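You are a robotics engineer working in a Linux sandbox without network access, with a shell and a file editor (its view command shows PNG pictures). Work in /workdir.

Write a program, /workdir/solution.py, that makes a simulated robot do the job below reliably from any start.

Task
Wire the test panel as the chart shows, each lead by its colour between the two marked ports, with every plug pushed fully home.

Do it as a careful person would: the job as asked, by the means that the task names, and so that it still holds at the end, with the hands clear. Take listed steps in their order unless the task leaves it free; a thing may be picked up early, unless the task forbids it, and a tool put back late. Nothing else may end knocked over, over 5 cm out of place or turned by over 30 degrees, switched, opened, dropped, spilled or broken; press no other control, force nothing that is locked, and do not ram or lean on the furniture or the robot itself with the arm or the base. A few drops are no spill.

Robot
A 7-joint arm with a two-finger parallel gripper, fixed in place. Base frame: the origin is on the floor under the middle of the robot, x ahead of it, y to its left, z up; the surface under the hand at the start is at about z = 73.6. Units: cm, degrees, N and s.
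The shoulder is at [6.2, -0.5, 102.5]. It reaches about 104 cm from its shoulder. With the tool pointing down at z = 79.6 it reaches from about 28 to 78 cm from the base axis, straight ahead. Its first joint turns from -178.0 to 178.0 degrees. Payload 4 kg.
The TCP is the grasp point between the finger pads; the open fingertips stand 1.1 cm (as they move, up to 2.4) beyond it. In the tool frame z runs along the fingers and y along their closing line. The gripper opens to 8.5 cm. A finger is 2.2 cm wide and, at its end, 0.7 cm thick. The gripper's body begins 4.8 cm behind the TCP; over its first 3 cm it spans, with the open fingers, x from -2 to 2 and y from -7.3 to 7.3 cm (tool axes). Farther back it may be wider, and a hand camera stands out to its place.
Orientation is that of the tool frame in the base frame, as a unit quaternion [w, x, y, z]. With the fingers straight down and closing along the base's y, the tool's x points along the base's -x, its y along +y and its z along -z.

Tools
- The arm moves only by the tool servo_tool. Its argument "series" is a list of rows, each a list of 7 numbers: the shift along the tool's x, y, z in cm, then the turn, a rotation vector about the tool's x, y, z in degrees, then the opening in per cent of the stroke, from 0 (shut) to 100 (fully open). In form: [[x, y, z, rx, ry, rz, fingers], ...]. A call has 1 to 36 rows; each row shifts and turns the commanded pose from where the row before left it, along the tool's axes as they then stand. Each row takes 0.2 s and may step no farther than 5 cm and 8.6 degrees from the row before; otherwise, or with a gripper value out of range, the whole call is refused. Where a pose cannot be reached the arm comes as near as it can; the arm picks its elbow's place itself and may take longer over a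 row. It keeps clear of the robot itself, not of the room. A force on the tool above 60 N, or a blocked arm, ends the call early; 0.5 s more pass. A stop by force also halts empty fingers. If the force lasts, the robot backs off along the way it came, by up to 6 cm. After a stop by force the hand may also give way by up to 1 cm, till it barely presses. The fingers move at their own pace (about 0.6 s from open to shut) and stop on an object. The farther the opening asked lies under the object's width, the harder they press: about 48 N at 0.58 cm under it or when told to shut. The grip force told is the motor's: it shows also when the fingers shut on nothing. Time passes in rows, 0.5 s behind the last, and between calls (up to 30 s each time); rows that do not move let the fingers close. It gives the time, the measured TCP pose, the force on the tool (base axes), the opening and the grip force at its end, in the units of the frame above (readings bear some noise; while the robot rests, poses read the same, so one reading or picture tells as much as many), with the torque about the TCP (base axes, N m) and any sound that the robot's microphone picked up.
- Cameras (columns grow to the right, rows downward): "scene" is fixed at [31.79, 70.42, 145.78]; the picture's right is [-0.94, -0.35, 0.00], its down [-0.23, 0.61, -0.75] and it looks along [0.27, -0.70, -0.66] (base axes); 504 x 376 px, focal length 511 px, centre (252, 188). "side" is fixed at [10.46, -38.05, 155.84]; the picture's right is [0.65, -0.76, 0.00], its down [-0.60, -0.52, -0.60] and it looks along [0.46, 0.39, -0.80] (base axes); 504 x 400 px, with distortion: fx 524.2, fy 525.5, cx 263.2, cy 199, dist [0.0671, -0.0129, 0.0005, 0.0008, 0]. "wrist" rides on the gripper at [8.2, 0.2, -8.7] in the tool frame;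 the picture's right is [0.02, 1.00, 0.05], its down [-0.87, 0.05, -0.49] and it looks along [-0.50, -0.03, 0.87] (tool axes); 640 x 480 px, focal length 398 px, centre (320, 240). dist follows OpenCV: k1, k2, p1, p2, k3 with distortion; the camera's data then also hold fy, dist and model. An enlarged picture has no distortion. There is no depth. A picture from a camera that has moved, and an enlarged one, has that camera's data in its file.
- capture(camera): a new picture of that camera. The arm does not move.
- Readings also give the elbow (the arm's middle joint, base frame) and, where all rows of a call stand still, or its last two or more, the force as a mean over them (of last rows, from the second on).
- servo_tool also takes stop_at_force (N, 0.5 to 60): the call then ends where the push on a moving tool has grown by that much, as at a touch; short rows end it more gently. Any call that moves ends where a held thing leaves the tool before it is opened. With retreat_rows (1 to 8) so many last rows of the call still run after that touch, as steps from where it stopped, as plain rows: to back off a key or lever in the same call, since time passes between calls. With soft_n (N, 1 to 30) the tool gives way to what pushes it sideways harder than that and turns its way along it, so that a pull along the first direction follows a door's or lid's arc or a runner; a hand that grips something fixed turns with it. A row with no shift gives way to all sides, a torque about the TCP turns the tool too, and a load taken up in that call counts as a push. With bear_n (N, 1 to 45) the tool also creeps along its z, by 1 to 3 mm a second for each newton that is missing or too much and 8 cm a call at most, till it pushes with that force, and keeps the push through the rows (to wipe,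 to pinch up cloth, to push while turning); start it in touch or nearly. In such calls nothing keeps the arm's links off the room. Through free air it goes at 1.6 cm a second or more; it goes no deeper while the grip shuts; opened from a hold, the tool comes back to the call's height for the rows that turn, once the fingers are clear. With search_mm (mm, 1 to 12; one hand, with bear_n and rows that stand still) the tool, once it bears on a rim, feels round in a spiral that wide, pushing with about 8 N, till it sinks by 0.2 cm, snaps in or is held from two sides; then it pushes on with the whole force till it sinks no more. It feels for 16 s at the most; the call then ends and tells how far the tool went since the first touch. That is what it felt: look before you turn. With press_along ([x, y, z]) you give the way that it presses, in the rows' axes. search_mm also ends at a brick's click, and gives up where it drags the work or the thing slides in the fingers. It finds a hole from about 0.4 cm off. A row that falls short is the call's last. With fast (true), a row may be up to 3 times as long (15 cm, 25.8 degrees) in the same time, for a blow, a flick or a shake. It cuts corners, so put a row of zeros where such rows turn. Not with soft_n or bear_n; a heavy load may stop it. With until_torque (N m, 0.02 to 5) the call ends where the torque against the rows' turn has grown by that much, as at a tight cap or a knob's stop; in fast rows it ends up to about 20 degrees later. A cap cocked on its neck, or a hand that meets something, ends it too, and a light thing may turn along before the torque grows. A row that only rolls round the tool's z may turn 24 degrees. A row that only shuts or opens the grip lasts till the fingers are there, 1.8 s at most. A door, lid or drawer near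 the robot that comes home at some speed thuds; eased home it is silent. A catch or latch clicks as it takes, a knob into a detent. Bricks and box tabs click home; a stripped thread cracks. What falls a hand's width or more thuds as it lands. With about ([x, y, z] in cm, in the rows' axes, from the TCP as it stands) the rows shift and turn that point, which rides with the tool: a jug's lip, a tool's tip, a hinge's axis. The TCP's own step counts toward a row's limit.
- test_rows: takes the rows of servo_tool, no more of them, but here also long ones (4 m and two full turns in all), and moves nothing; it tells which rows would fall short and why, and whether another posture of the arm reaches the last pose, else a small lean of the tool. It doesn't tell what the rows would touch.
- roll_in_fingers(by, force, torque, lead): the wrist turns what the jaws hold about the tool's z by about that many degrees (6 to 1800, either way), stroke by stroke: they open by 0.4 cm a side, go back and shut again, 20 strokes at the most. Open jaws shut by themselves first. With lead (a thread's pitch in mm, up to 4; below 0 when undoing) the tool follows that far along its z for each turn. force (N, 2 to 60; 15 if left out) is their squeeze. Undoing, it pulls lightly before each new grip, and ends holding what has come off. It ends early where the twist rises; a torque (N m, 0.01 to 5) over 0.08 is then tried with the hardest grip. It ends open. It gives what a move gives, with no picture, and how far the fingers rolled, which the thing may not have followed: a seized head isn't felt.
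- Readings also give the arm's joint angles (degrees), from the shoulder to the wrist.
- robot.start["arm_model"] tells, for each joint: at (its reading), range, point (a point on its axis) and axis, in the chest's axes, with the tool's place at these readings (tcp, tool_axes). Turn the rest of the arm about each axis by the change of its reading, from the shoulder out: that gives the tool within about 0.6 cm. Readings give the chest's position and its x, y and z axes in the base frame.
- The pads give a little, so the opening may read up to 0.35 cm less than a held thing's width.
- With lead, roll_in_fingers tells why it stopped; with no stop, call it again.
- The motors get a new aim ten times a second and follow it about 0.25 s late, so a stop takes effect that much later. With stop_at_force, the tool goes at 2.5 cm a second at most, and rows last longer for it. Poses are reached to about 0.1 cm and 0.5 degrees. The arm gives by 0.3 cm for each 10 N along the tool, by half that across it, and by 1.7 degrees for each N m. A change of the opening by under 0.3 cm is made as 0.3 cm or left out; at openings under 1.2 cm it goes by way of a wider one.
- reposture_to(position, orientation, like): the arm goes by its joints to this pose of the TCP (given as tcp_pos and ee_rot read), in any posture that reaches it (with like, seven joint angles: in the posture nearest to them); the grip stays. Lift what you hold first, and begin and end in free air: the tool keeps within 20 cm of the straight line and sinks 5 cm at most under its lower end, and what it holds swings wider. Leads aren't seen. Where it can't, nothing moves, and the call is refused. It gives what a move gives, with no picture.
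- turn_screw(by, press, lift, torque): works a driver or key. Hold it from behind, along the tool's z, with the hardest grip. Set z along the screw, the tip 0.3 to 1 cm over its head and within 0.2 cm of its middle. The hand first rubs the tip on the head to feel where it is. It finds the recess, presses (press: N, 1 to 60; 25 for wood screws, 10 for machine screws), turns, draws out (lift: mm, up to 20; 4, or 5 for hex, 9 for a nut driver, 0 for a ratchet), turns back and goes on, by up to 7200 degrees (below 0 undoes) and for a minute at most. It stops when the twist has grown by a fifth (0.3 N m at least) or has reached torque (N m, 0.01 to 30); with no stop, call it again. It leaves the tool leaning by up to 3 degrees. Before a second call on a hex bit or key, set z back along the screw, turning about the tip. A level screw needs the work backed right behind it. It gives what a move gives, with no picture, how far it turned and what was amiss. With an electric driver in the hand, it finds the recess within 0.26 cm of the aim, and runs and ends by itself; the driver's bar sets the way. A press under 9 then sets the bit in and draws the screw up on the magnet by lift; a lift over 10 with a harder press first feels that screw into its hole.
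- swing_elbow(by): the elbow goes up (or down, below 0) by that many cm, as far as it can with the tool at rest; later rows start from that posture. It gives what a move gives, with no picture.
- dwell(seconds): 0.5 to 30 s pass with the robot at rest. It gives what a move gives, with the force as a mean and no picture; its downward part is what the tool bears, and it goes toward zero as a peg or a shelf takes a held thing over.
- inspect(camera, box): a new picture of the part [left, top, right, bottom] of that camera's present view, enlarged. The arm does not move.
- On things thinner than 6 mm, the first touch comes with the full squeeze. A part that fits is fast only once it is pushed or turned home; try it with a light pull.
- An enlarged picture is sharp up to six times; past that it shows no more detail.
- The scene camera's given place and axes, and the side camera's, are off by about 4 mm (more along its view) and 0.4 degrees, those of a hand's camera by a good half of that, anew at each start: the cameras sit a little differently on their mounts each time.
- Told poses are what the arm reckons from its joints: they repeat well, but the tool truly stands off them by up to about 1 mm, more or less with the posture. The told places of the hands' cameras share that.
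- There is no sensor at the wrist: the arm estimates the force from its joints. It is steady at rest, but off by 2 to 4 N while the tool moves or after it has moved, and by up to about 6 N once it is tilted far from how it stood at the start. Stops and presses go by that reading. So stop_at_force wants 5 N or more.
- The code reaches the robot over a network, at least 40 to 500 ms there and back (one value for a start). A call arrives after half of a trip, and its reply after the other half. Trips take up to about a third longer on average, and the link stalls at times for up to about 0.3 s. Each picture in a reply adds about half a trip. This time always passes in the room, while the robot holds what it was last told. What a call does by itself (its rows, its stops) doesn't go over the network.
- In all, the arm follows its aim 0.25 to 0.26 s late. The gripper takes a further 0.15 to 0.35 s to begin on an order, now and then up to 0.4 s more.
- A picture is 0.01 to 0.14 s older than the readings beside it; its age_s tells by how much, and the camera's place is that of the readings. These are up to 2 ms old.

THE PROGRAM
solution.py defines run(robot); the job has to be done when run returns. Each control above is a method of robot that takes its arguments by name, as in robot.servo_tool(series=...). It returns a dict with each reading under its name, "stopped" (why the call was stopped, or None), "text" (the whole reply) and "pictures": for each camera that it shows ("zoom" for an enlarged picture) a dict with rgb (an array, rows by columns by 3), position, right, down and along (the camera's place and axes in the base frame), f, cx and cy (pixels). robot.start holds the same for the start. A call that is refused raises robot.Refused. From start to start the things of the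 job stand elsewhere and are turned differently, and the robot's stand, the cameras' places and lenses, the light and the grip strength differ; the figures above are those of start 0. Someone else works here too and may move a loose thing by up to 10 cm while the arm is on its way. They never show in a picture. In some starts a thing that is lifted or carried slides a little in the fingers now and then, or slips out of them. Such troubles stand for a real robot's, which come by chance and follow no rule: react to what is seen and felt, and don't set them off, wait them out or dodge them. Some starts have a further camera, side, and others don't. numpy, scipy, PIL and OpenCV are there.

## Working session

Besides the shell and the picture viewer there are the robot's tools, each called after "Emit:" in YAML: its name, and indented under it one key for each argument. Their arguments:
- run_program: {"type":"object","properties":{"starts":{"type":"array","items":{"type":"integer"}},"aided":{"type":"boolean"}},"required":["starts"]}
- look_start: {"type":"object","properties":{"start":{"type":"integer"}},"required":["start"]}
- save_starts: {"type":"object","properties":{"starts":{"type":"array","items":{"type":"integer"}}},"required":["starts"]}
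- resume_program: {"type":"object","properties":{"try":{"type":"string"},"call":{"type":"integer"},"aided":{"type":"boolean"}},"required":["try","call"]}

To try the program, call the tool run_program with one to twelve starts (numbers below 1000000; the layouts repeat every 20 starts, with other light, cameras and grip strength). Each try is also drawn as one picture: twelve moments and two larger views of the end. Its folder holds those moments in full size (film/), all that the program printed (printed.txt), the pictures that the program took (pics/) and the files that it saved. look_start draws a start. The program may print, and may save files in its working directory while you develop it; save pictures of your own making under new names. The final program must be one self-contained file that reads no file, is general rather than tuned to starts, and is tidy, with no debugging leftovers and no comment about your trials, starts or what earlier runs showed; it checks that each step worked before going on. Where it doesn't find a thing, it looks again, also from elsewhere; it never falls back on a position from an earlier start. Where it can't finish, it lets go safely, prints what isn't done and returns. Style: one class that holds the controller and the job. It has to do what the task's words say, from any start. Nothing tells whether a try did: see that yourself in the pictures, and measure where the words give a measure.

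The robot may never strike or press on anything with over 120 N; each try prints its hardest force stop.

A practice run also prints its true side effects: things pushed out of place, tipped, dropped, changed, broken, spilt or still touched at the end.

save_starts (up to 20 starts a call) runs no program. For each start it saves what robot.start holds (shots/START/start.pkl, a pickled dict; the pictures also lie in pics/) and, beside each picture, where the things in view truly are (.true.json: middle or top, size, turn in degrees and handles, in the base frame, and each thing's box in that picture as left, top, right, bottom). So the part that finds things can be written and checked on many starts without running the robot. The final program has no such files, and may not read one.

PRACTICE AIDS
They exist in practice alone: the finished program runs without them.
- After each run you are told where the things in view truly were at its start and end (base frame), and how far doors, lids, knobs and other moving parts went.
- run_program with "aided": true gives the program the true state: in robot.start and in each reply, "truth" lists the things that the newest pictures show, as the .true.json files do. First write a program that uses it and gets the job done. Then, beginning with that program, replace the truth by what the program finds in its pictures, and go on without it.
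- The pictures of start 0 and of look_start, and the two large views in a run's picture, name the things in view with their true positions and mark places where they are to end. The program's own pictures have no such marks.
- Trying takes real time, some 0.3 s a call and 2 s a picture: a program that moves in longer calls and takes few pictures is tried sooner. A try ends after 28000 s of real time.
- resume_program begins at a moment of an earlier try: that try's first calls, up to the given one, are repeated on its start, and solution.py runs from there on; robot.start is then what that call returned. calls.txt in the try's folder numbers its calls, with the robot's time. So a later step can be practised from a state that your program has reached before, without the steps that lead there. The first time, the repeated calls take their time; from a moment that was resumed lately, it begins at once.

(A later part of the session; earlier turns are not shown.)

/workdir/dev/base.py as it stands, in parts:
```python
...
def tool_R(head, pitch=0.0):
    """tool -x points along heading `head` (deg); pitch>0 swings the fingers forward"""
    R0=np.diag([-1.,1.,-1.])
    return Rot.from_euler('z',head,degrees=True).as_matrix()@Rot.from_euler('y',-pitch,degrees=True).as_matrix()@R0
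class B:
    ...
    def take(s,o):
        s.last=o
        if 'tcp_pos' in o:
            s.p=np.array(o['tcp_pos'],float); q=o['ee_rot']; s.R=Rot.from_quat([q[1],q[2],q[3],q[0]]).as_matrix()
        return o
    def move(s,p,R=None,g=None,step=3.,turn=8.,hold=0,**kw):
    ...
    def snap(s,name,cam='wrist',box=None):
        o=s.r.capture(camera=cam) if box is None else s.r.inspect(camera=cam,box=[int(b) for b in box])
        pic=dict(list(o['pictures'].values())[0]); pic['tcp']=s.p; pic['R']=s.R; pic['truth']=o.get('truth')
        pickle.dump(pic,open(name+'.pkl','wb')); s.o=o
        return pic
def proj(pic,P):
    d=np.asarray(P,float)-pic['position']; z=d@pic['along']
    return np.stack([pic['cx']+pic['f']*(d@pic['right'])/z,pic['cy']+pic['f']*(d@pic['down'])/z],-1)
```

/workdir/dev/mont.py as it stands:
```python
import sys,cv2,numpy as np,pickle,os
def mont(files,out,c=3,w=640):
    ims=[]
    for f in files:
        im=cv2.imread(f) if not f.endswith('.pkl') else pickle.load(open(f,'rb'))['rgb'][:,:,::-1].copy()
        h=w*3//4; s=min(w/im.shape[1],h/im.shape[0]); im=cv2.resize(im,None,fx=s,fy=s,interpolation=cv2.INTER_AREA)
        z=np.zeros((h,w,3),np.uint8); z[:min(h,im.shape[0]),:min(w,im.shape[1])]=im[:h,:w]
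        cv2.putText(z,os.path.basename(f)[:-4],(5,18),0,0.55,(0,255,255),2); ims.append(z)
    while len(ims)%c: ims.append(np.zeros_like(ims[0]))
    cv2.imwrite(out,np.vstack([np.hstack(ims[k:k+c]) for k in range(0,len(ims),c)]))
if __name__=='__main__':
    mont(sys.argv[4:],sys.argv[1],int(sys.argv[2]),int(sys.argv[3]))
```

View /workdir/v/m.jpg

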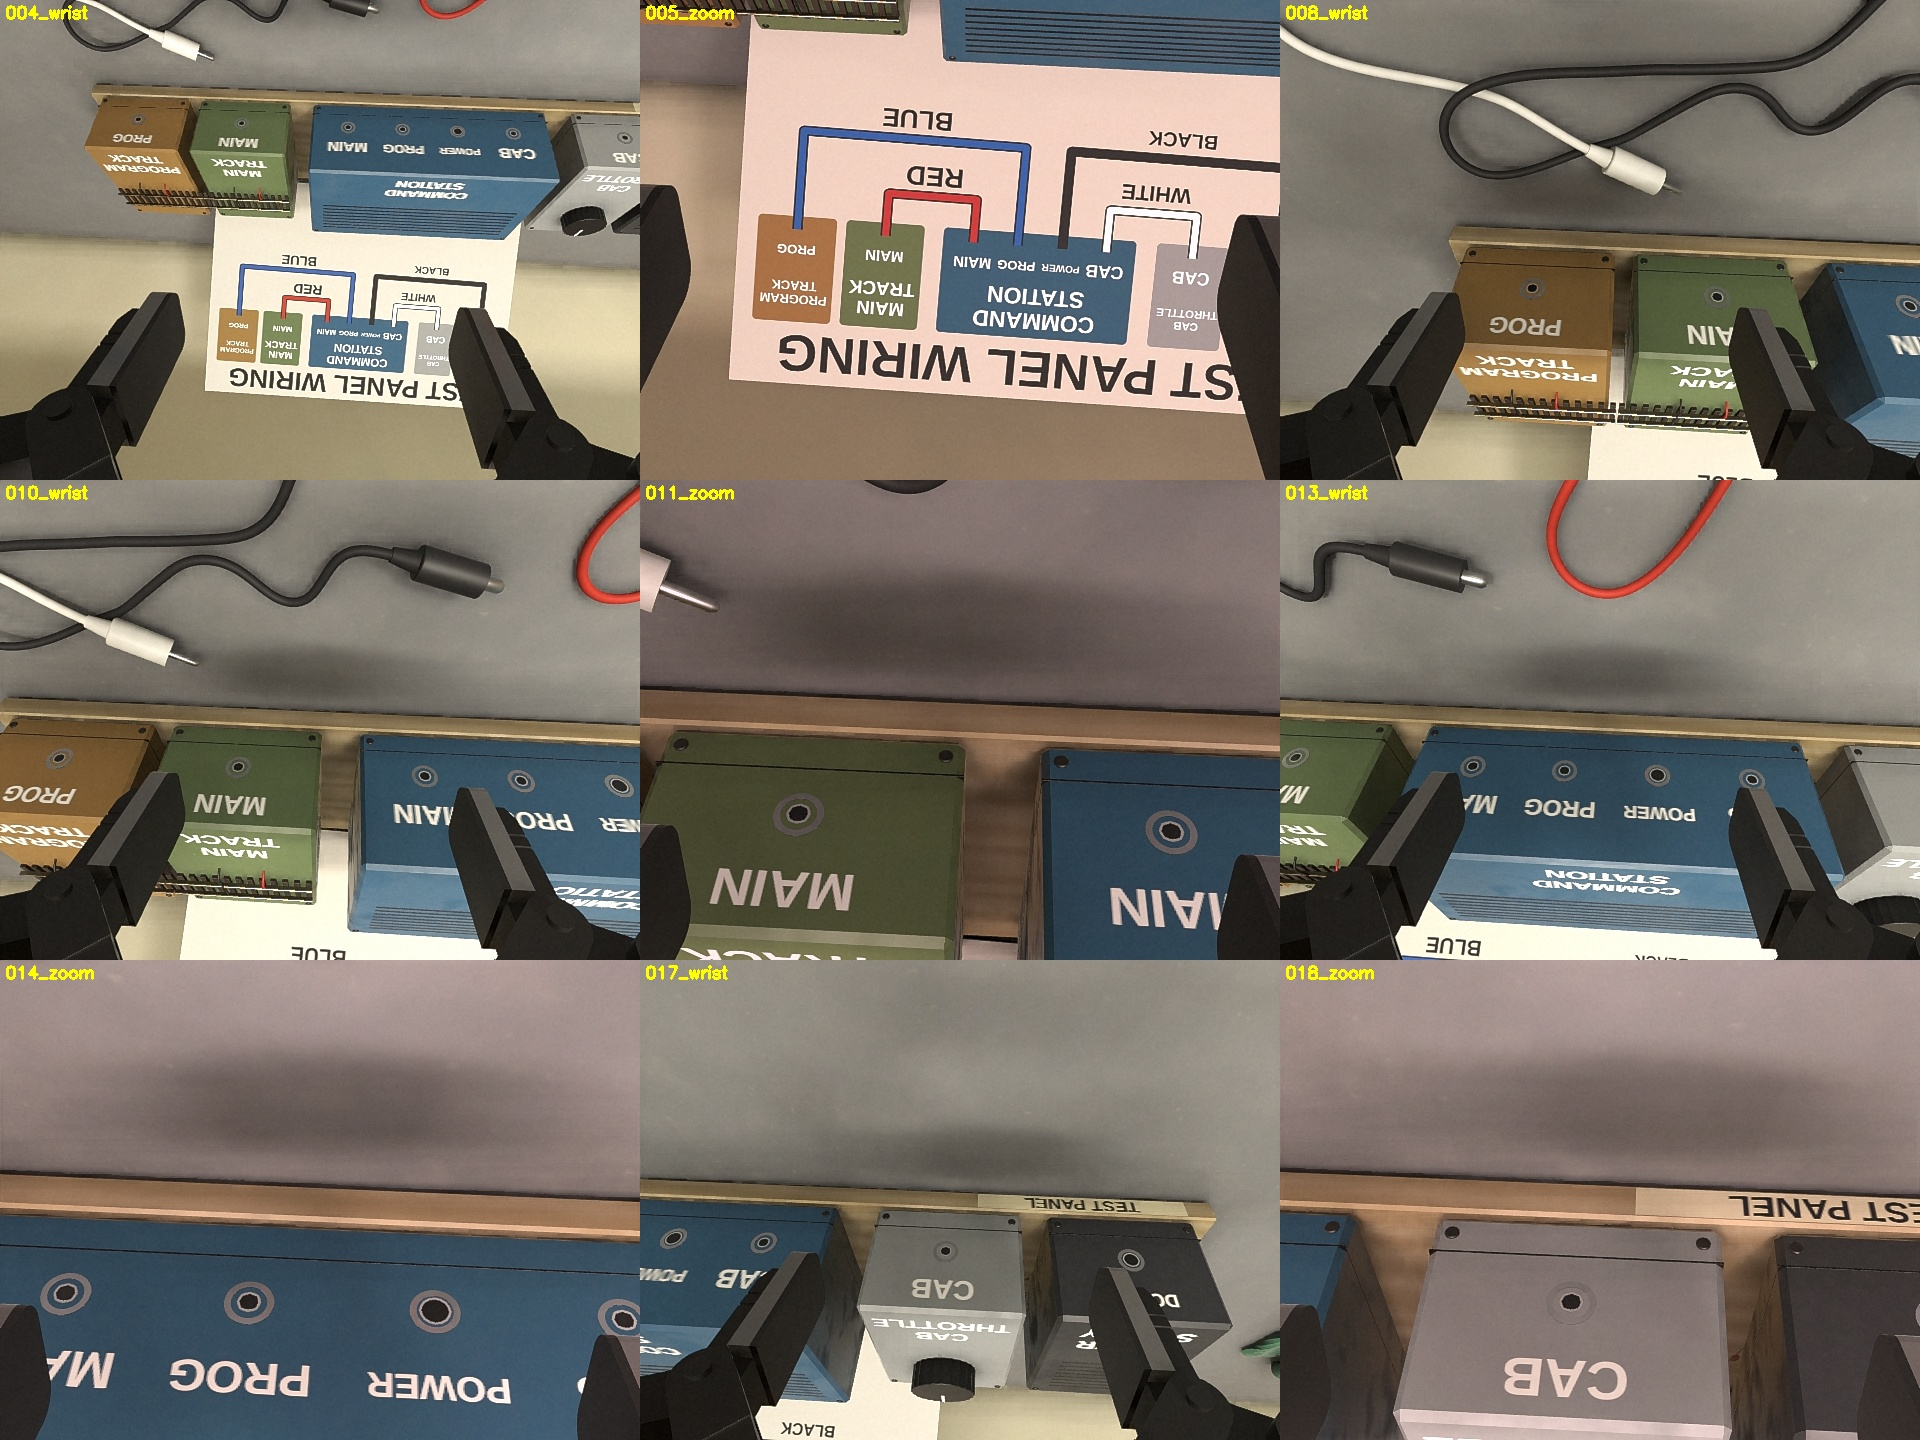

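```bash
cd /workdir; cat > dev/e2.py <<'EOF'
def quat(R):
    q=Rot.from_matrix(R).as_quat(); return [float(q[3]),*map(float,q[:3])]
def run(robot):
    b=B(robot)
    j=robot.start['joint angles']
    w=lambda a:(a+180)%360-180
    like=[*j[:4],w(j[4]+180),-j[5],w(j[6]+180)]
    try:
        o=b.take(robot.reposture_to(position=list(map(float,b.p)),orientation=quat(b.R),like=like)); print(o['text'])
    except robot.Refused as e:
        print('refused',e)
    if b.last['joint angles'][5]>0:
        o=b.move([52,-5,102],tool_R(-6,45))
        j=o['joint angles'];like=[*j[:4],w(j[4]+180),-j[5],w(j[6]+180)]
        try:
            o=b.take(robot.reposture_to(position=list(map(float,b.p)),orientation=quat(b.R),like=like)); print(o['text'])
        except robot.Refused as e:
            print('refused',e)
    b.cp=b.p;b.cR=b.R
    b.move([50,8,100],tool_R(-6,0))
    b.move([51.7,5.2,82],tool_R(101,0)); p=b.snap('bl')
    u=proj(p,[51.7,5.2,74.3]); b.snap('blz',box=[u[0]-100,u[1]-75,u[0]+100,u[1]+75])
    b.move([52.7,-6,82],tool_R(104,0)); p=b.snap('wh')
    b.move([52.7,-6,82],tool_R(14,0)); p=b.snap('wh2')
    u=proj(p,[52.7,-6,74.3]); b.snap('wh2z',box=[u[0]-80,u[1]-60,u[0]+80,u[1]+60])
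    b.move([51.7,5.2,82],tool_R(11,0)); p=b.snap('bl2')
    u=proj(p,[51.7,5.2,74.3]); b.snap('bl2z',box=[u[0]-80,u[1]-60,u[0]+80,u[1]+60])
    b.move([46.7,20.1,82],tool_R(138,0)); p=b.snap('rd')
    b.move([36.1,6.1,82],tool_R(81,0)); p=b.snap('bu')
    for i,y in enumerate([-15,-7,1,9,17,25,33,39]):
        b.move([59.5+(y+15)*0.105,y,80],tool_R(-6,0)); b.snap('q%d'%i)
    b.snap('sc','scene')
    b.move([50,8,90],tool_R(-6,0))
    b.move([50,8,90],tool_R(-120,0))
    b.move([50,8,90],tool_R(-170,0))
EOF
cat dev/base.py dev/e2.py > solution.py
```

```text
(no output)
```

Emit:
run_program:
  starts: [0]
  aided: true

```text
start 0: the program ran to its end; ended at 57 s after 37 calls; force stops 0; side effects: none; picture: runs/004_start0/film.png
truly, at the start (base frame, cm): black patch lead middle [57.7, -6.9, 74.1]; black patch plug middle [51.7, 5.2, 74.3], turned 11.0 degrees; black patch plug middle [58.7, 5.1, 74.3], turned -21.0 degrees; white patch lead middle [54.5, -16.1, 74.0]; white patch plug middle [52.7, -6.0, 74.3], turned -166.0 degrees; white patch plug middle [61.5, -8.7, 74.3], turned 146.0 degrees; red patch lead middle [55.2, 14.8, 74.0]; red patch plug middle [46.7, 20.1, 74.3], turned -132.0 degrees; red patch plug middle [49.2, 21.6, 74.3], turned -130.0 degrees; blue patch lead middle [38.2, -9.6, 73.9]; blue patch plug middle [36.1, 6.1, 74.3], turned 171.0 degrees; blue patch plug middle [45.9, 1.9, 74.3], turned 173.0 degrees; test panel middle [74.6, 11.2, 78.1], turned -96.0 degrees; wiring chart middle [92.4, 5.3, 86.0], turned -100.0 degrees
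truly, at the end (base frame, cm): black patch lead middle [57.7, -6.9, 74.1]; black patch plug middle [51.7, 5.2, 74.3], turned 11.0 degrees; black patch plug middle [58.7, 5.1, 74.3], turned -21.0 degrees; white patch lead middle [54.5, -16.1, 74.0]; white patch plug middle [52.7, -6.0, 74.3], turned -166.0 degrees; white patch plug middle [61.5, -8.7, 74.3], turned 146.0 degrees; red patch lead middle [55.2, 14.8, 74.0]; red patch plug middle [46.7, 20.1, 74.3], turned -132.0 degrees; red patch plug middle [49.2, 21.6, 74.3], turned -130.0 degrees; blue patch lead middle [38.2, -9.6, 73.9]; blue patch plug middle [36.1, 6.1, 74.3], turned 171.0 degrees; blue patch plug middle [45.9, 1.9, 74.3], turned 173.0 degrees; test panel middle [74.6, 11.2, 78.1], turned -96.0 degrees; wiring chart middle [92.4, 5.3, 86.0], turned -100.0 degrees
0.5] 8.53 None t 20.0 real 0.6
move [52.7 -6.  82. ] -> [52.59 -5.99 81.93] rerr [ 0.156 -0.327  0.136] [22.7, 45.2, 48.6, 100.5, 139.0, -54.1, 57.2] F [0.5, 0.1, -1.1] 8.53 None t 23.2 real 1.3
move [51.7  5.2 82. ] -> [51.51  5.2  81.98] rerr [-0.092 -0.239  0.25 ] [37.6, 44.4, 49.6, 103.0, 138.4, -53.1, 41.9] F [-1.0, 0.2, -0.3] 8.53 None t 25.1 real 0.6
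move [46.7 20.1 82. ] -> [46.47 20.12 81.97] rerr [ 0.362 -0.016  0.526] [42.6, 37.3, 24.2, 103.5, 159.3, -44.0, 130.8] F [0.4, 0.8, -0.6] 8.53 None t 29.4 real 1.5
move [36.1  6.1 82. ] -> [35.86  6.03 82.06] rerr [0.572 0.036 0.24 ] [40.5, 26.6, 38.9, 131.0, 147.8, -32.4, 104.7] F [0.5, 1.4, 0.0] 8.53 None t 31.8 real 1.0
move [ 59.5 -15.   80. ] -> [ 59.48 -14.85  79.93] rerr [-0.138 -0.452  0.498] [12.6, 58.4, 55.6, 82.2, 130.1, -66.3, 45.2] F [0.0, 1.5, 0.0] 8.53 None t 35.6 real 1.6
move [60.34 -7.   80.  ] -> [60.19 -6.95 79.98] rerr [-0.367 -0.44   0.384] [21.5, 57.6, 55.7, 84.3, 130.3, -65.3, 37.6] F [0.4, -0.6, -0.2] 8.53 None t 37.1 real 0.6
move [61.18  1.   80.  ] -> [60.99  0.96 79.95] rerr [-0.018 -0.343  0.269] [29.7, 58.3, 56.4, 83.5, 129.3, -66.3, 29.6] F [0.5, 0.5, 0.0] 8.53 None t 39.3 real 0.9
move [62.02  9.   80.  ] -> [61.87  9.   79.95] rerr [-0.253 -0.446  0.269] [36.6, 59.6, 56.2, 79.5, 129.6, -68.0, 19.6] F [0.0, -0.5, -0.2] 8.53 None t 40.8 real 0.6
move [62.86 17.   80.  ] -> [62.6  16.97 79.96] rerr [-0.253 -0.446  0.269] [42.3, 62.3, 56.9, 72.9, 128.6, -71.5, 9.8] F [0.7, 0.0, -0.6] 8.53 None t 42.2 real 0.6
move [63.7 25.  80. ] -> [63.42 24.97 79.93] rerr [-0.253 -0.446  0.269] [45.6, 65.5, 56.3, 62.6, 128.6, -75.6, -1.5] F [0.0, -1.4, -0.2] 8.53 None t 43.7 real 0.6
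move [64.54 33.   80.  ] -> [64.2  32.95 79.84] rerr [-0.367 -0.44   0.269] [46.6, 70.0, 55.8, 47.7, 128.2, -81.3, -13.9] F [0.1, 0.4, -0.7] 8.53 None t 45.2 real 0.6
move [65.17 39.   80.  ] -> [64.88 39.07 79.98] rerr [-0.024 -0.458  0.269] [44.2, 75.0, 55.3, 29.5, 127.1, -87.8, -25.9] F [0.6, 0.6, 1.4] 8.53 None t 47.4 real 0.9
move [50.  8. 90.] -> [49.75  7.98 89.99] rerr [ 0.096 -0.349  0.269] [50.6, 41.0, 66.4, 100.6, 139.1, -67.0, 22.6] F [-0.5, 0.1, 0.2] 8.53 None t 51.0 real 1.4
move [50.  8. 90.] -> [49.86  8.05 90.  ] rerr [-0.412  0.027  0.158] [56.0, 57.2, 89.8, 100.7, 122.3, -84.5, -76.9] F [0.7, 0.9, 0.3] 8.53 None t 54.7 real 1.5
move [50.  8. 90.] -> [49.84  8.   89.93] rerr [-0.02   0.228  0.327] [56.0, 64.2, 97.8, 100.8, 117.0, -92.3, -122.6] F [0.0, 0.6, -0.6] 8.53 None t 56.7 real 0.9
```

```bash
cd /workdir; d=$(ls -d runs/* | tail -1); cat $d/printed.txt | cut -c1-220; python3 dev/mont.py v/m.jpg 3 640 $d/{bl,blz,wh2z,bl2z,rd,q0,q3,q6,sc}.pkl
```

```text
clock: 13.0
tcp_pos: [54.22, -5.71, 101.18]
ee_rot: [0.004, 0.003, 1.0, 0.0]
contact_force: [0.3, 0.5, -0.3]
torque: [-0.01, 0.11, -0.15]
finger_gap: 8.53
grip_force: 0.0
joint angles: [20.6, 29.3, 44.8, 81.2, 159.1, -77.5, 24.7]
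elbow: [25.9, 6.71, 138.9]
chest position: [0.01, 0.02, 102.47]
chest axes: [[1.0, 0.0, 0.0], [0.0, 1.0, 0.0], [0.0, 0.0, 1.0]]
move [ 50.   8. 100.] -> [ 49.9    8.05 100.05] rerr [-0.241 -0.217  0.155] [41.3, 25.1, 46.0, 89.9, 161.6, -73.2, 1.5] F [0.9, 0.2, -1.0] 8.53 None t 14.6 real 0.8
move [51.7  5.2 82. ] -> [51.54  5.22 81.97] rerr [0.484 0.047 0.284] [22.6, 38.0, 24.4, 102.0, 159.1, -45.0, 113.6] F [0.3, 0.2, 1.7] 8.53 None t 18.1 real 1.4
move [52.7 -6.  82. ] -> [52.58 -5.99 81.91] rerr [0.392 0.13  0.29 ] [8.6, 39.1, 24.6, 99.8, 158.7, -46.2, 130.5] F [0.6, 0.5, -0.5] 8.53 None t 20.0 real 0.6
move [52.7 -6.  82. ] -> [52.59 -5.99 81.93] rerr [ 0.156 -0.327  0.136] [22.7, 45.2, 48.6, 100.5, 139.0, -54.1, 57.2] F [0.5, 0.1, -1.1] 8.53 None t 23.2 real 1.3
move [51.7  5.2 82. ] -> [51.51  5.2  81.98] rerr [-0.092 -0.239  0.25 ] [37.6, 44.4, 49.6, 103.0, 138.4, -53.1, 41.9] F [-1.0, 0.2, -0.3] 8.53 None t 25.1 real 0.6
move [46.7 20.1 82. ] -> [46.47 20.12 81.97] rerr [ 0.362 -0.016  0.526] [42.6, 37.3, 24.2, 103.5, 159.3, -44.0, 130.8] F [0.4, 0.8, -0.6] 8.53 None t 29.4 real 1.5
move [36.1  6.1 82. ] -> [35.86  6.03 82.06] rerr [0.572 0.036 0.24 ] [40.5, 26.6, 38.9, 131.0, 147.8, -32.4, 104.7] F [0.5, 1.4, 0.0] 8.53 None t 31.8 real 1.0
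move [ 59.5 -15.   80. ] -> [ 59.48 -14.85  79.93] rerr [-0.138 -0.452  0.498] [12.6, 58.4, 55.6, 82.2, 130.1, -66.3, 45.2] F [0.0, 1.5, 0.0] 8.53 None t 35.6 real 1.6
move [60.34 -7.   80.  ] -> [60.19 -6.95 79.98] rerr [-0.367 -0.44   0.384] [21.5, 57.6, 55.7, 84.3, 130.3, -65.3, 37.6] F [0.4, -0.6, -0.2] 8.53 None t 37.1 real 0.6
move [61.18  1.   80.  ] -> [60.99  0.96 79.95] rerr [-0.018 -0.343  0.269] [29.7, 58.3, 56.4, 83.5, 129.3, -66.3, 29.6] F [0.5, 0.5, 0.0] 8.53 None t 39.3 real 0.9
move [62.02  9.   80.  ] -> [61.87  9.   79.95] rerr [-0.253 -0.446  0.269] [36.6, 59.6, 56.2, 79.5, 129.6, -68.0, 19.6] F [0.0, -0.5, -0.2] 8.53 None t 40.8 real 0.6
move [62.86 17.   80.  ] -> [62.6  16.97 79.96] rerr [-0.253 -0.446  0.269] [42.3, 62.3, 56.9, 72.9, 128.6, -71.5, 9.8] F [0.7, 0.0, -0.6] 8.53 None t 42.2 real 0.6
move [63.7 25.  80. ] -> [63.42 24.97 79.93] rerr [-0.253 -0.446  0.269] [45.6, 65.5, 56.3, 62.6, 128.6, -75.6, -1.5] F [0.0, -1.4, -0.2] 8.53 None t 43.7 real 0.6
move [64.54 33.   80.  ] -> [64.2  32.95 79.84] rerr [-0.367 -0.44   0.269] [46.6, 70.0, 55.8, 47.7, 128.2, -81.3, -13.9] F [0.1, 0.4, -0.7] 8.53 None t 45.2 real 0.6
move [65.17 39.   80.  ] -> [64.88 39.07 79.98] rerr [-0.024 -0.458  0.269] [44.2, 75.0, 55.3, 29.5, 127.1, -87.8, -25.9] F [0.6, 0.6, 1.4] 8.53 None t 47.4 real 0.9
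move [50.  8. 90.] -> [49.75  7.98 89.99] rerr [ 0.096 -0.349  0.269] [50.6, 41.0, 66.4, 100.6, 139.1, -67.0, 22.6] F [-0.5, 0.1, 0.2] 8.53 None t 51.0 real 1.4
move [50.  8. 90.] -> [49.86  8.05 90.  ] rerr [-0.412  0.027  0.158] [56.0, 57.2, 89.8, 100.7, 122.3, -84.5, -76.9] F [0.7, 0.9, 0.3] 8.53 None t 54.7 real 1.5
move [50.  8. 90.] -> [49.84  8.   89.93] rerr [-0.02   0.228  0.327] [56.0, 64.2, 97.8, 100.8, 117.0, -92.3, -122.6] F [0.0, 0.6, -0.6] 8.53 None t 56.7 real 0.9
```

View /workdir/v/m.jpg

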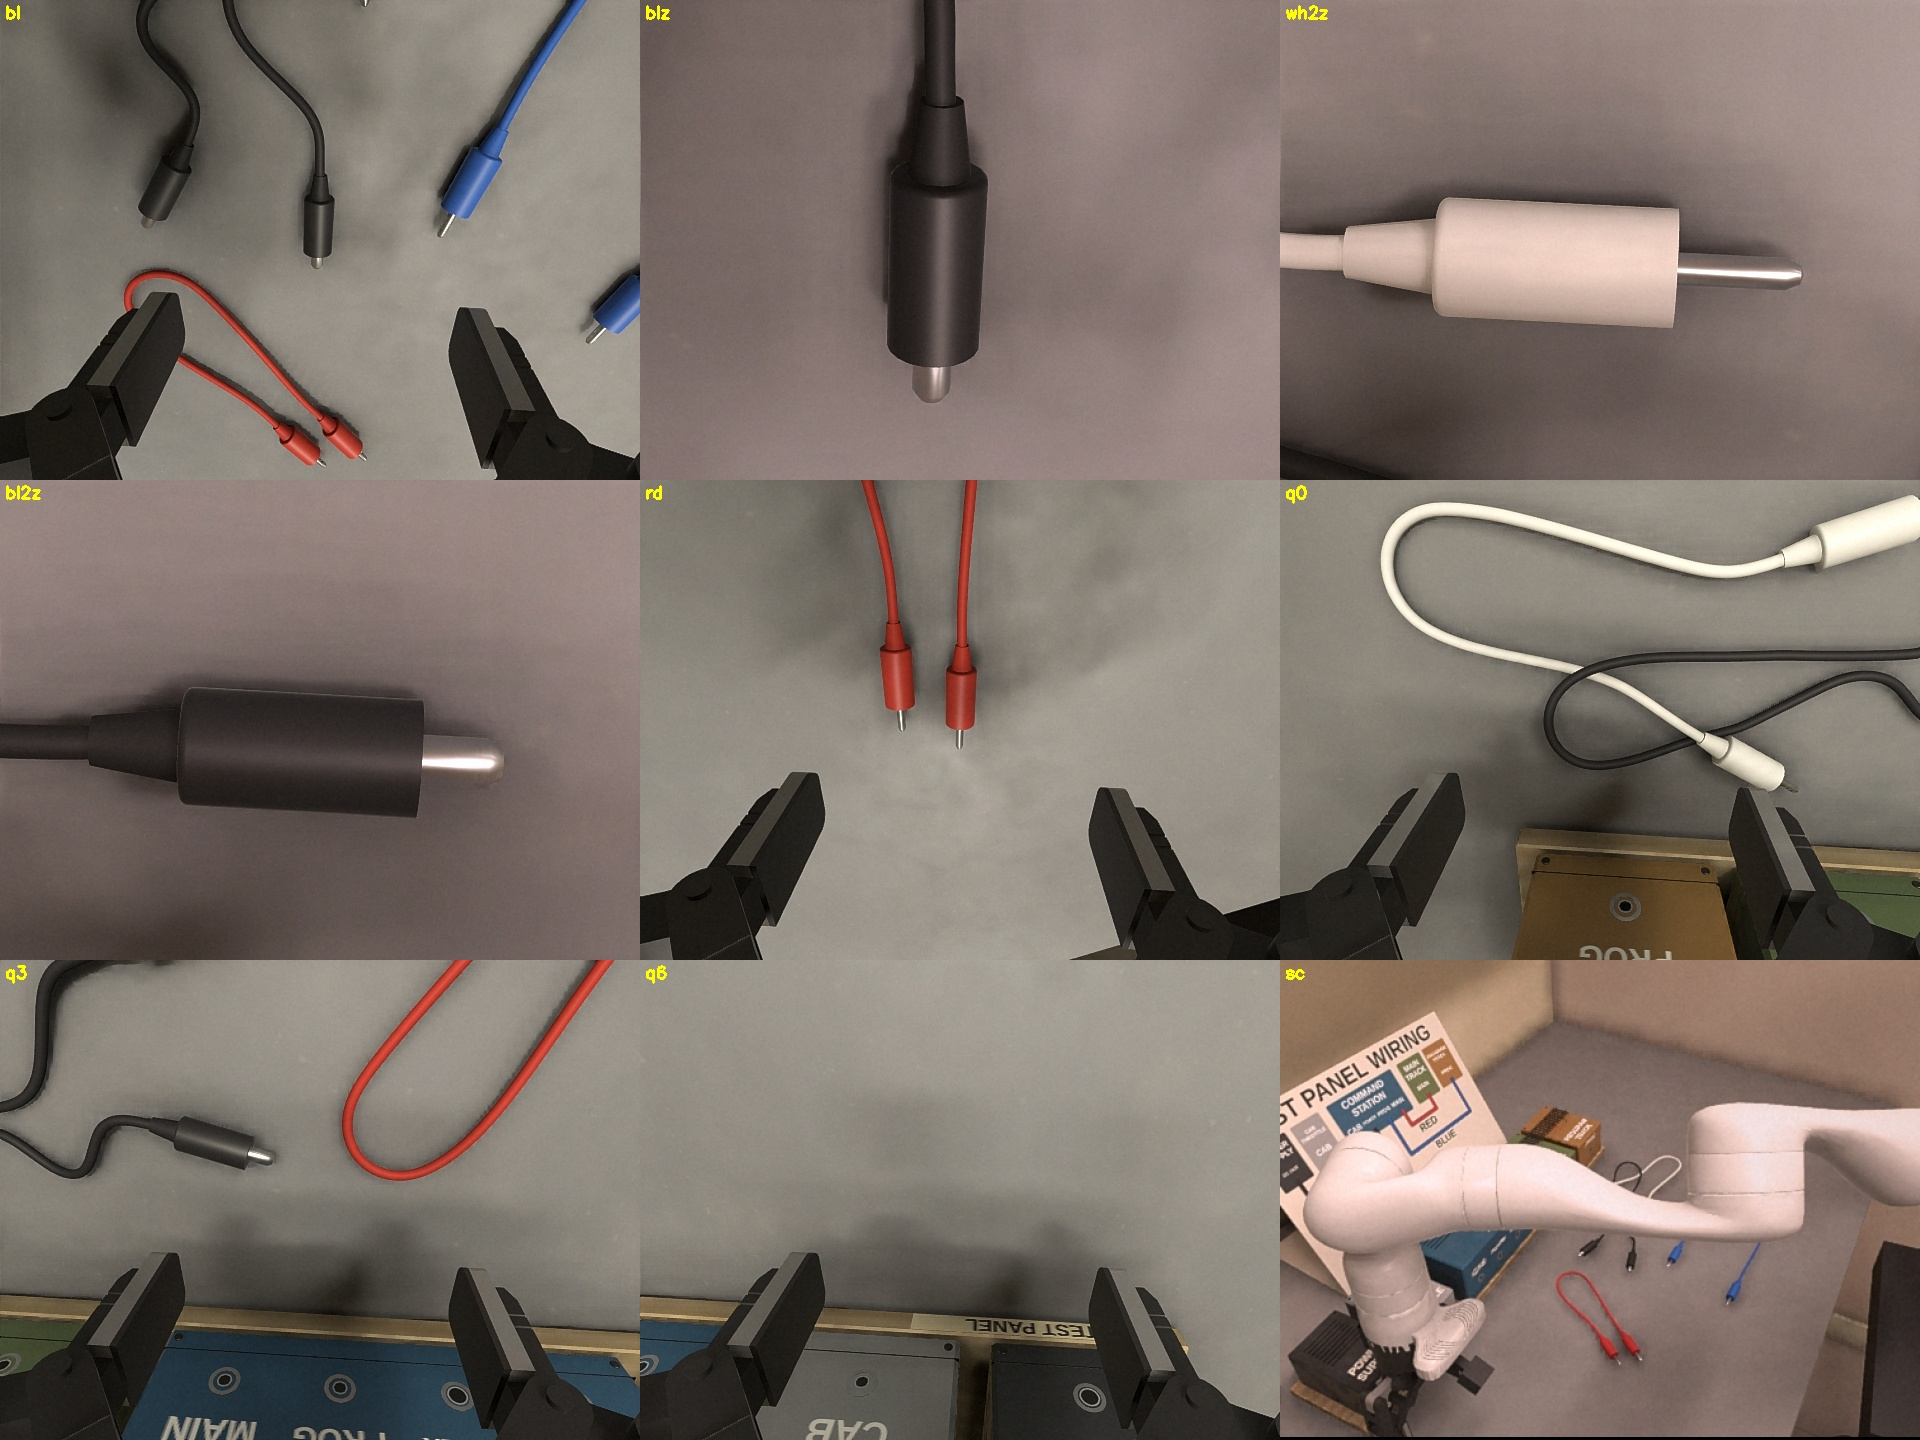

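```bash
cd /workdir; cat > dev/tri.py <<'EOF'
import sys; sys.path.insert(0,'dev')
from base import *
L=lambda f:pickle.load(open(f,'rb'))
def ray(p,u): 
    d=p['along']+p['right']*(u[0]-p['cx'])/p['f']+p['down']*(u[1]-p['cy'])/p['f']; return d/np.linalg.norm(d)
def tri(obs):
    A=0;b=0
    for p,u in obs:
        d=ray(p,u);M=np.eye(3)-np.outer(d,d);A=A+M;b=b+M@p['position']
    return np.linalg.solve(A,b)
a='runs/003_start0/';c='runs/004_start0/'
p1,p2,p3,p4=[L(a+f'p{i}.pkl') for i in (1,2,3,4)]; ch=L(a+'chart.pkl');q6=L(c+'q6.pkl')
P=[tri([(p1,(252,288)),(p2,(59,278))]),tri([(p1,(437,297)),(p2,(238,287))]),tri([(p2,(424,296)),(p3,(192,286))]),tri([(p2,(521,301)),(p3,(284,290))]),tri([(p3,(377,295)),(p4,(33,278))]),tri([(p3,(471,299)),(p4,(123,282))]),tri([(p4,(305,291)),(ch,(625,137))]),tri([(p4,(490,300)),(q6,(449,437))])]
h=np.radians(-6);M=np.array([[np.cos(h),np.sin(h),0],[-np.sin(h),np.cos(h),0],[0,0,1]])
for p in P: print(p,M@(p-[74.6,11.2,73.6])/1.047)
# rectified face
def face(pic,o,e1,e2,res,W,H):
    g=o+e1*(np.arange(W)[None,:,None]*res)+e2*(np.arange(H)[:,None,None]*res)
    u=proj(pic,g).astype(np.float32)-0.5; return cv2.remap(pic['rgb'],u[...,0],u[...,1],cv2.INTER_LINEAR)
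o=np.array([74.6,11.2,73.6])+1.047*(M[0]*-4.5+M[1]*32+M[2]*10)
ims=[face(p,o,-M[1],-M[2],1.047/30,1920,360) for p in (ch,p1,p3,p4)]
cv2.imwrite('v/m.jpg',np.vstack(ims)[:,:,::-1])
EOF
python3 dev/tri.py
```

```text
[ 65.947 -14.497  78.144] [ -5.653 -25.273   4.34 ]
[66.976 -5.141 78.141] [ -5.61  -16.283   4.337]
[67.948  4.313 78.132] [-5.631 -7.206  4.329]
[68.458  9.125 78.13 ] [-5.627 -2.584  4.327]
[68.928 13.921 78.115] [-5.659  2.019  4.312]
[69.444 18.696 78.088] [-5.645  6.605  4.286]
[70.379 28.206 78.164] [-5.708 15.732  4.359]
[71.683 37.652 77.96 ] [-5.412 24.835  4.164]
```

View /workdir/v/m.jpg

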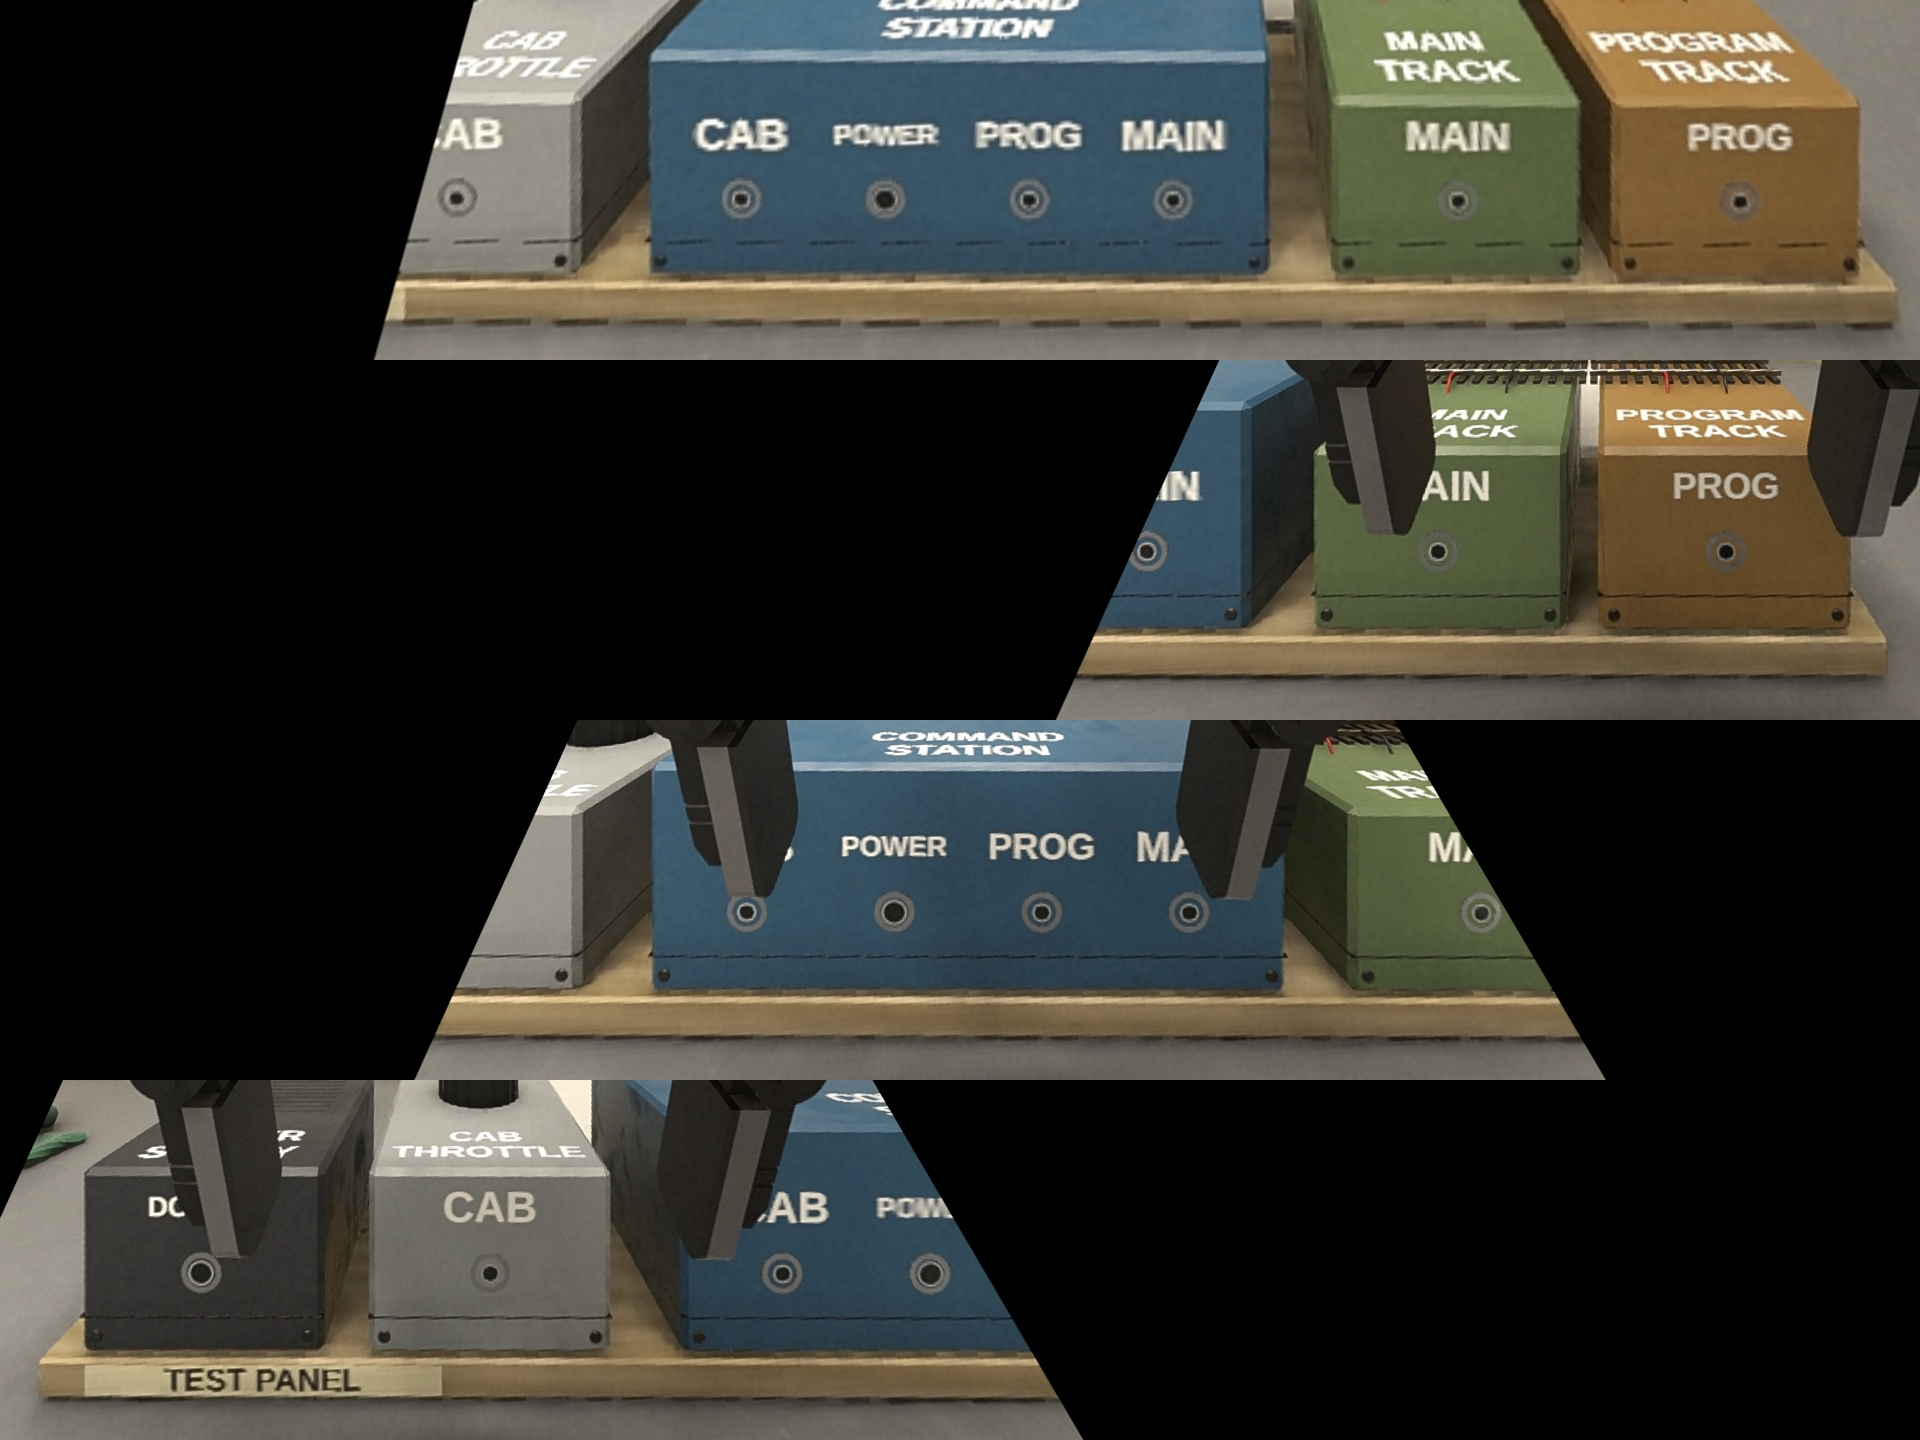

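```bash
cd /workdir; cat > dev/truth.py <<'EOF'
import json,glob,numpy as np
def things(i):
    out={}
    for f in glob.glob(f'/workdir/shots/{i}/pics/*.true.json'):
        for x in json.load(open(f))['things']: out[(x['name'],tuple(x['centre']))]=x
    return list(out.values())
if __name__=='__main__':
  np.set_printoptions(precision=1,suppress=True,linewidth=200)
  for i in range(20):
    T=things(i); p=[x for x in T if x['name']=='test panel']; c=[x for x in T if x['name']=='wiring chart']
    if not p: print(i,'no panel',[x['name'] for x in T if 'patch' not in x['name']]); continue
    p=p[0]; s=p['size'][0]/60; h=np.radians(p['yaw']+90); n=np.array([np.cos(h),np.sin(h)]); l=np.array([-n[1],n[0]])
    o=np.array(p['centre'][:2])-5*s*n; sh=np.array([6,0])-o
    r=[np.hypot(np.hypot(sh@n+2,sh@l-y*s),p['foot_top_z'][0]+4.2+1.8+31-102.5) for y in (25,16,6.9,-25)]
    print(i,'s %.3f'%s,'shoulder',np.array([sh@n,sh@l]),'r',np.array(r),'chart',[(np.array([(np.array(x['centre'][:2])-o)@n,(np.array(x['centre'][:2])-o)@l]),x['yaw']-p['yaw'],x['size'][0]/s) for x in c][0:1])
    print('      ',' '.join('%s(%.0f,%.0f)'%(x['name'][:3],(np.array(x['centre'][:2])-o)@n,(np.array(x['centre'][:2])-o)@l) for x in T if 'plug' in x['name']))
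EOF
python3 dev/truth.py
```

```text
0 s 1.047 shoulder [-61.8 -18.3] r [75.  69.8 65.5 60.9] chart [(array([23.6, -4. ]), -4.0, 37.45222929936306)]
       bla(-17,-8) bla(-10,-8) whi(-15,-19) whi(-6,-21) red(-23,6) red(-21,8) blu(-33,-9) blu(-22,-12)
1 s 0.962 shoulder [-60.6 -27.9] r [78.9 73.5 68.7 59.5] chart [(array([24.6, -1.7]), 0.0, 42.946273830155974)]
       bla(-17,-9) bla(-12,-8) whi(-9,-24) whi(-6,-22) red(-20,-7) red(-21,-4) blu(-33,-23) blu(-33,-20)
2 no panel []
3 no panel []
4 no panel []
5 s 1.055 shoulder [-58.8 -18. ] r [72.5 67.1 62.6 57.9] chart [(array([21.9, -1.5]), 0.0, 42.3696682464455)]
       bla(-20,-17) bla(-14,-13) whi(-12,-22) whi(-9,-24) red(-20,-4) red(-22,-5) blu(-33,-13) blu(-27,-9)
6 s 1.015 shoulder [-59.2 -16.5] r [71.4 66.5 62.5 58.5] chart [(array([22.7, -2.7]), 0.0, 43.645320197044335)]
       bla(-11,-8) bla(-7,-9) whi(-23,-14) whi(-16,-13) red(-24,-5) red(-23,-3) blu(-33,-24) blu(-31,-21)
7 s 1.058 shoulder [-66.  -11.1] r [74.7 70.3 67.1 66.3] chart []
       bla(-23,-9) bla(-17,-15) whi(-10,-26) whi(-4,-20) red(-23,-0) red(-25,4) blu(-32,-12) blu(-29,-15)
8 no panel []
9 no panel []
10 no panel []
11 s 0.992 shoulder [-64.7 -11.1] r [72.7 68.7 65.7 64.7] chart []
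       bla(-14,-5) bla(-10,-6) whi(-15,-16) whi(-11,-13) red(-21,-4) red(-23,7) blu(-25,-7) blu(-20,-8)
12 s 1.078 shoulder [-58.8 -25.3] r [77.7 71.5 66.2 57.5] chart []
       bla(-18,-8) bla(-14,-8) whi(-11,-12) whi(-7,-14) red(-23,-5) red(-18,0) blu(-30,-19) blu(-28,-24)
13 no panel []
14 s 1.075 shoulder [-63.8 -23.3] r [80.2 74.5 69.7 62.6] chart []
       bla(-22,-11) bla(-27,-10) whi(-10,-10) whi(-7,-12) red(-26,0) red(-23,4) blu(-33,-20) blu(-34,-14)
15 s 1.025 shoulder [-65.7 -11.2] r [74.  69.9 66.8 65.8] chart []
       bla(-13,-10) bla(-6,-5) whi(-13,-24) whi(-8,-24) red(-23,-3) red(-22,6) blu(-21,-9) blu(-22,-14)
16 s 1.067 shoulder [-63.8 -21.7] r [78.9 73.4 68.7 62.5] chart []
       bla(-25,-10) bla(-21,-8) whi(-11,-9) whi(-7,-15) red(-23,-3) red(-20,2) blu(-31,-11) blu(-28,-17)
17 s 0.960 shoulder [-61.7 -29.1] r [80.3 74.9 70.1 60.5] chart []
       bla(-16,-11) bla(-12,-10) whi(-15,-26) whi(-12,-28) red(-24,-6) red(-25,-7) blu(-28,-18) blu(-28,-15)
18 no panel []
19 no panel []
```

```bash
cd /workdir; cat > dev/col.py <<'EOF'
import sys; sys.path.insert(0,'dev')
from base import *
from truth import things
np.set_printoptions(precision=2)
pts={'tealF':(0,0,2.6),'tealT':(2,7,8.6),'greenF':(0,-18,3.5),'greenT':(1,-19.4,7.2),'orF':(0,-27,3.5),'orT':(1,-28.4,7.2),'greyF':(0,18,3.5),'blackF':(0,27,3.5),'table':(-8,15,0)}
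res={k:[] for k in pts}
for i in range(20):
    p=[x for x in things(i) if x['name']=='test panel']
    if not p: continue
    p=p[0]; s=p['size'][0]/60; h=np.radians(p['yaw']+90); M=Rot.from_euler('z',h).as_matrix()
    o=np.array([*p['centre'][:2],p['foot_top_z'][0]])-5*s*M[:,0]
    d=pickle.load(open(f'shots/{i}/start.pkl','rb'))
    for cam in ('scene','wrist'):
        pic=d['pictures'][cam]; L=np.log(cv2.GaussianBlur(pic['rgb'],(0,0),1).astype(float)+8); L-=np.median(L.reshape(-1,3),0)
        for k,v in pts.items():
            u=proj(pic,o+M@v*s).astype(int)
            if 0<=u[0]<L.shape[1] and 0<=u[1]<L.shape[0]:
                r,g,b=L[u[1],u[0]]; res[k].append((r-g,b-g,g))
for k,v in res.items(): print(k,len(v),np.percentile(v,10,0),np.median(v,0),np.percentile(v,90,0))
EOF
python3 dev/col.py
```

```text
tealF 22 [-0.46  0.19 -0.57] [-0.39  0.23 -0.47] [-0.21  0.27 -0.34]
tealT 21 [-0.45 -0.01 -0.82] [-0.37  0.23 -0.24] [ 0.01  0.28 -0.08]
greenF 22 [-0.15 -0.37 -0.47] [-0.12 -0.27 -0.29] [-0.06 -0.11 -0.  ]
greenT 22 [-0.15 -0.43 -0.55] [-0.12 -0.34 -0.18] [ 0.07 -0.3  -0.04]
orF 22 [ 0.12 -0.5  -0.44] [ 0.23 -0.32 -0.32] [ 0.29 -0.14 -0.09]
orT 22 [ 0.01 -0.48 -0.27] [ 0.16 -0.22 -0.13] [ 0.28 -0.01  0.01]
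greyF 18 [-0.04 -0.01 -0.06] [-0.03  0.02  0.02] [-0.01  0.06  0.14]
blackF 13 [-0.06 -0.01 -0.89] [-0.03  0.06 -0.79] [ 0.01  0.08 -0.32]
table 19 [-0.04 -0.    0.03] [-0.02  0.03  0.09] [-0.01  0.07  0.16]
```

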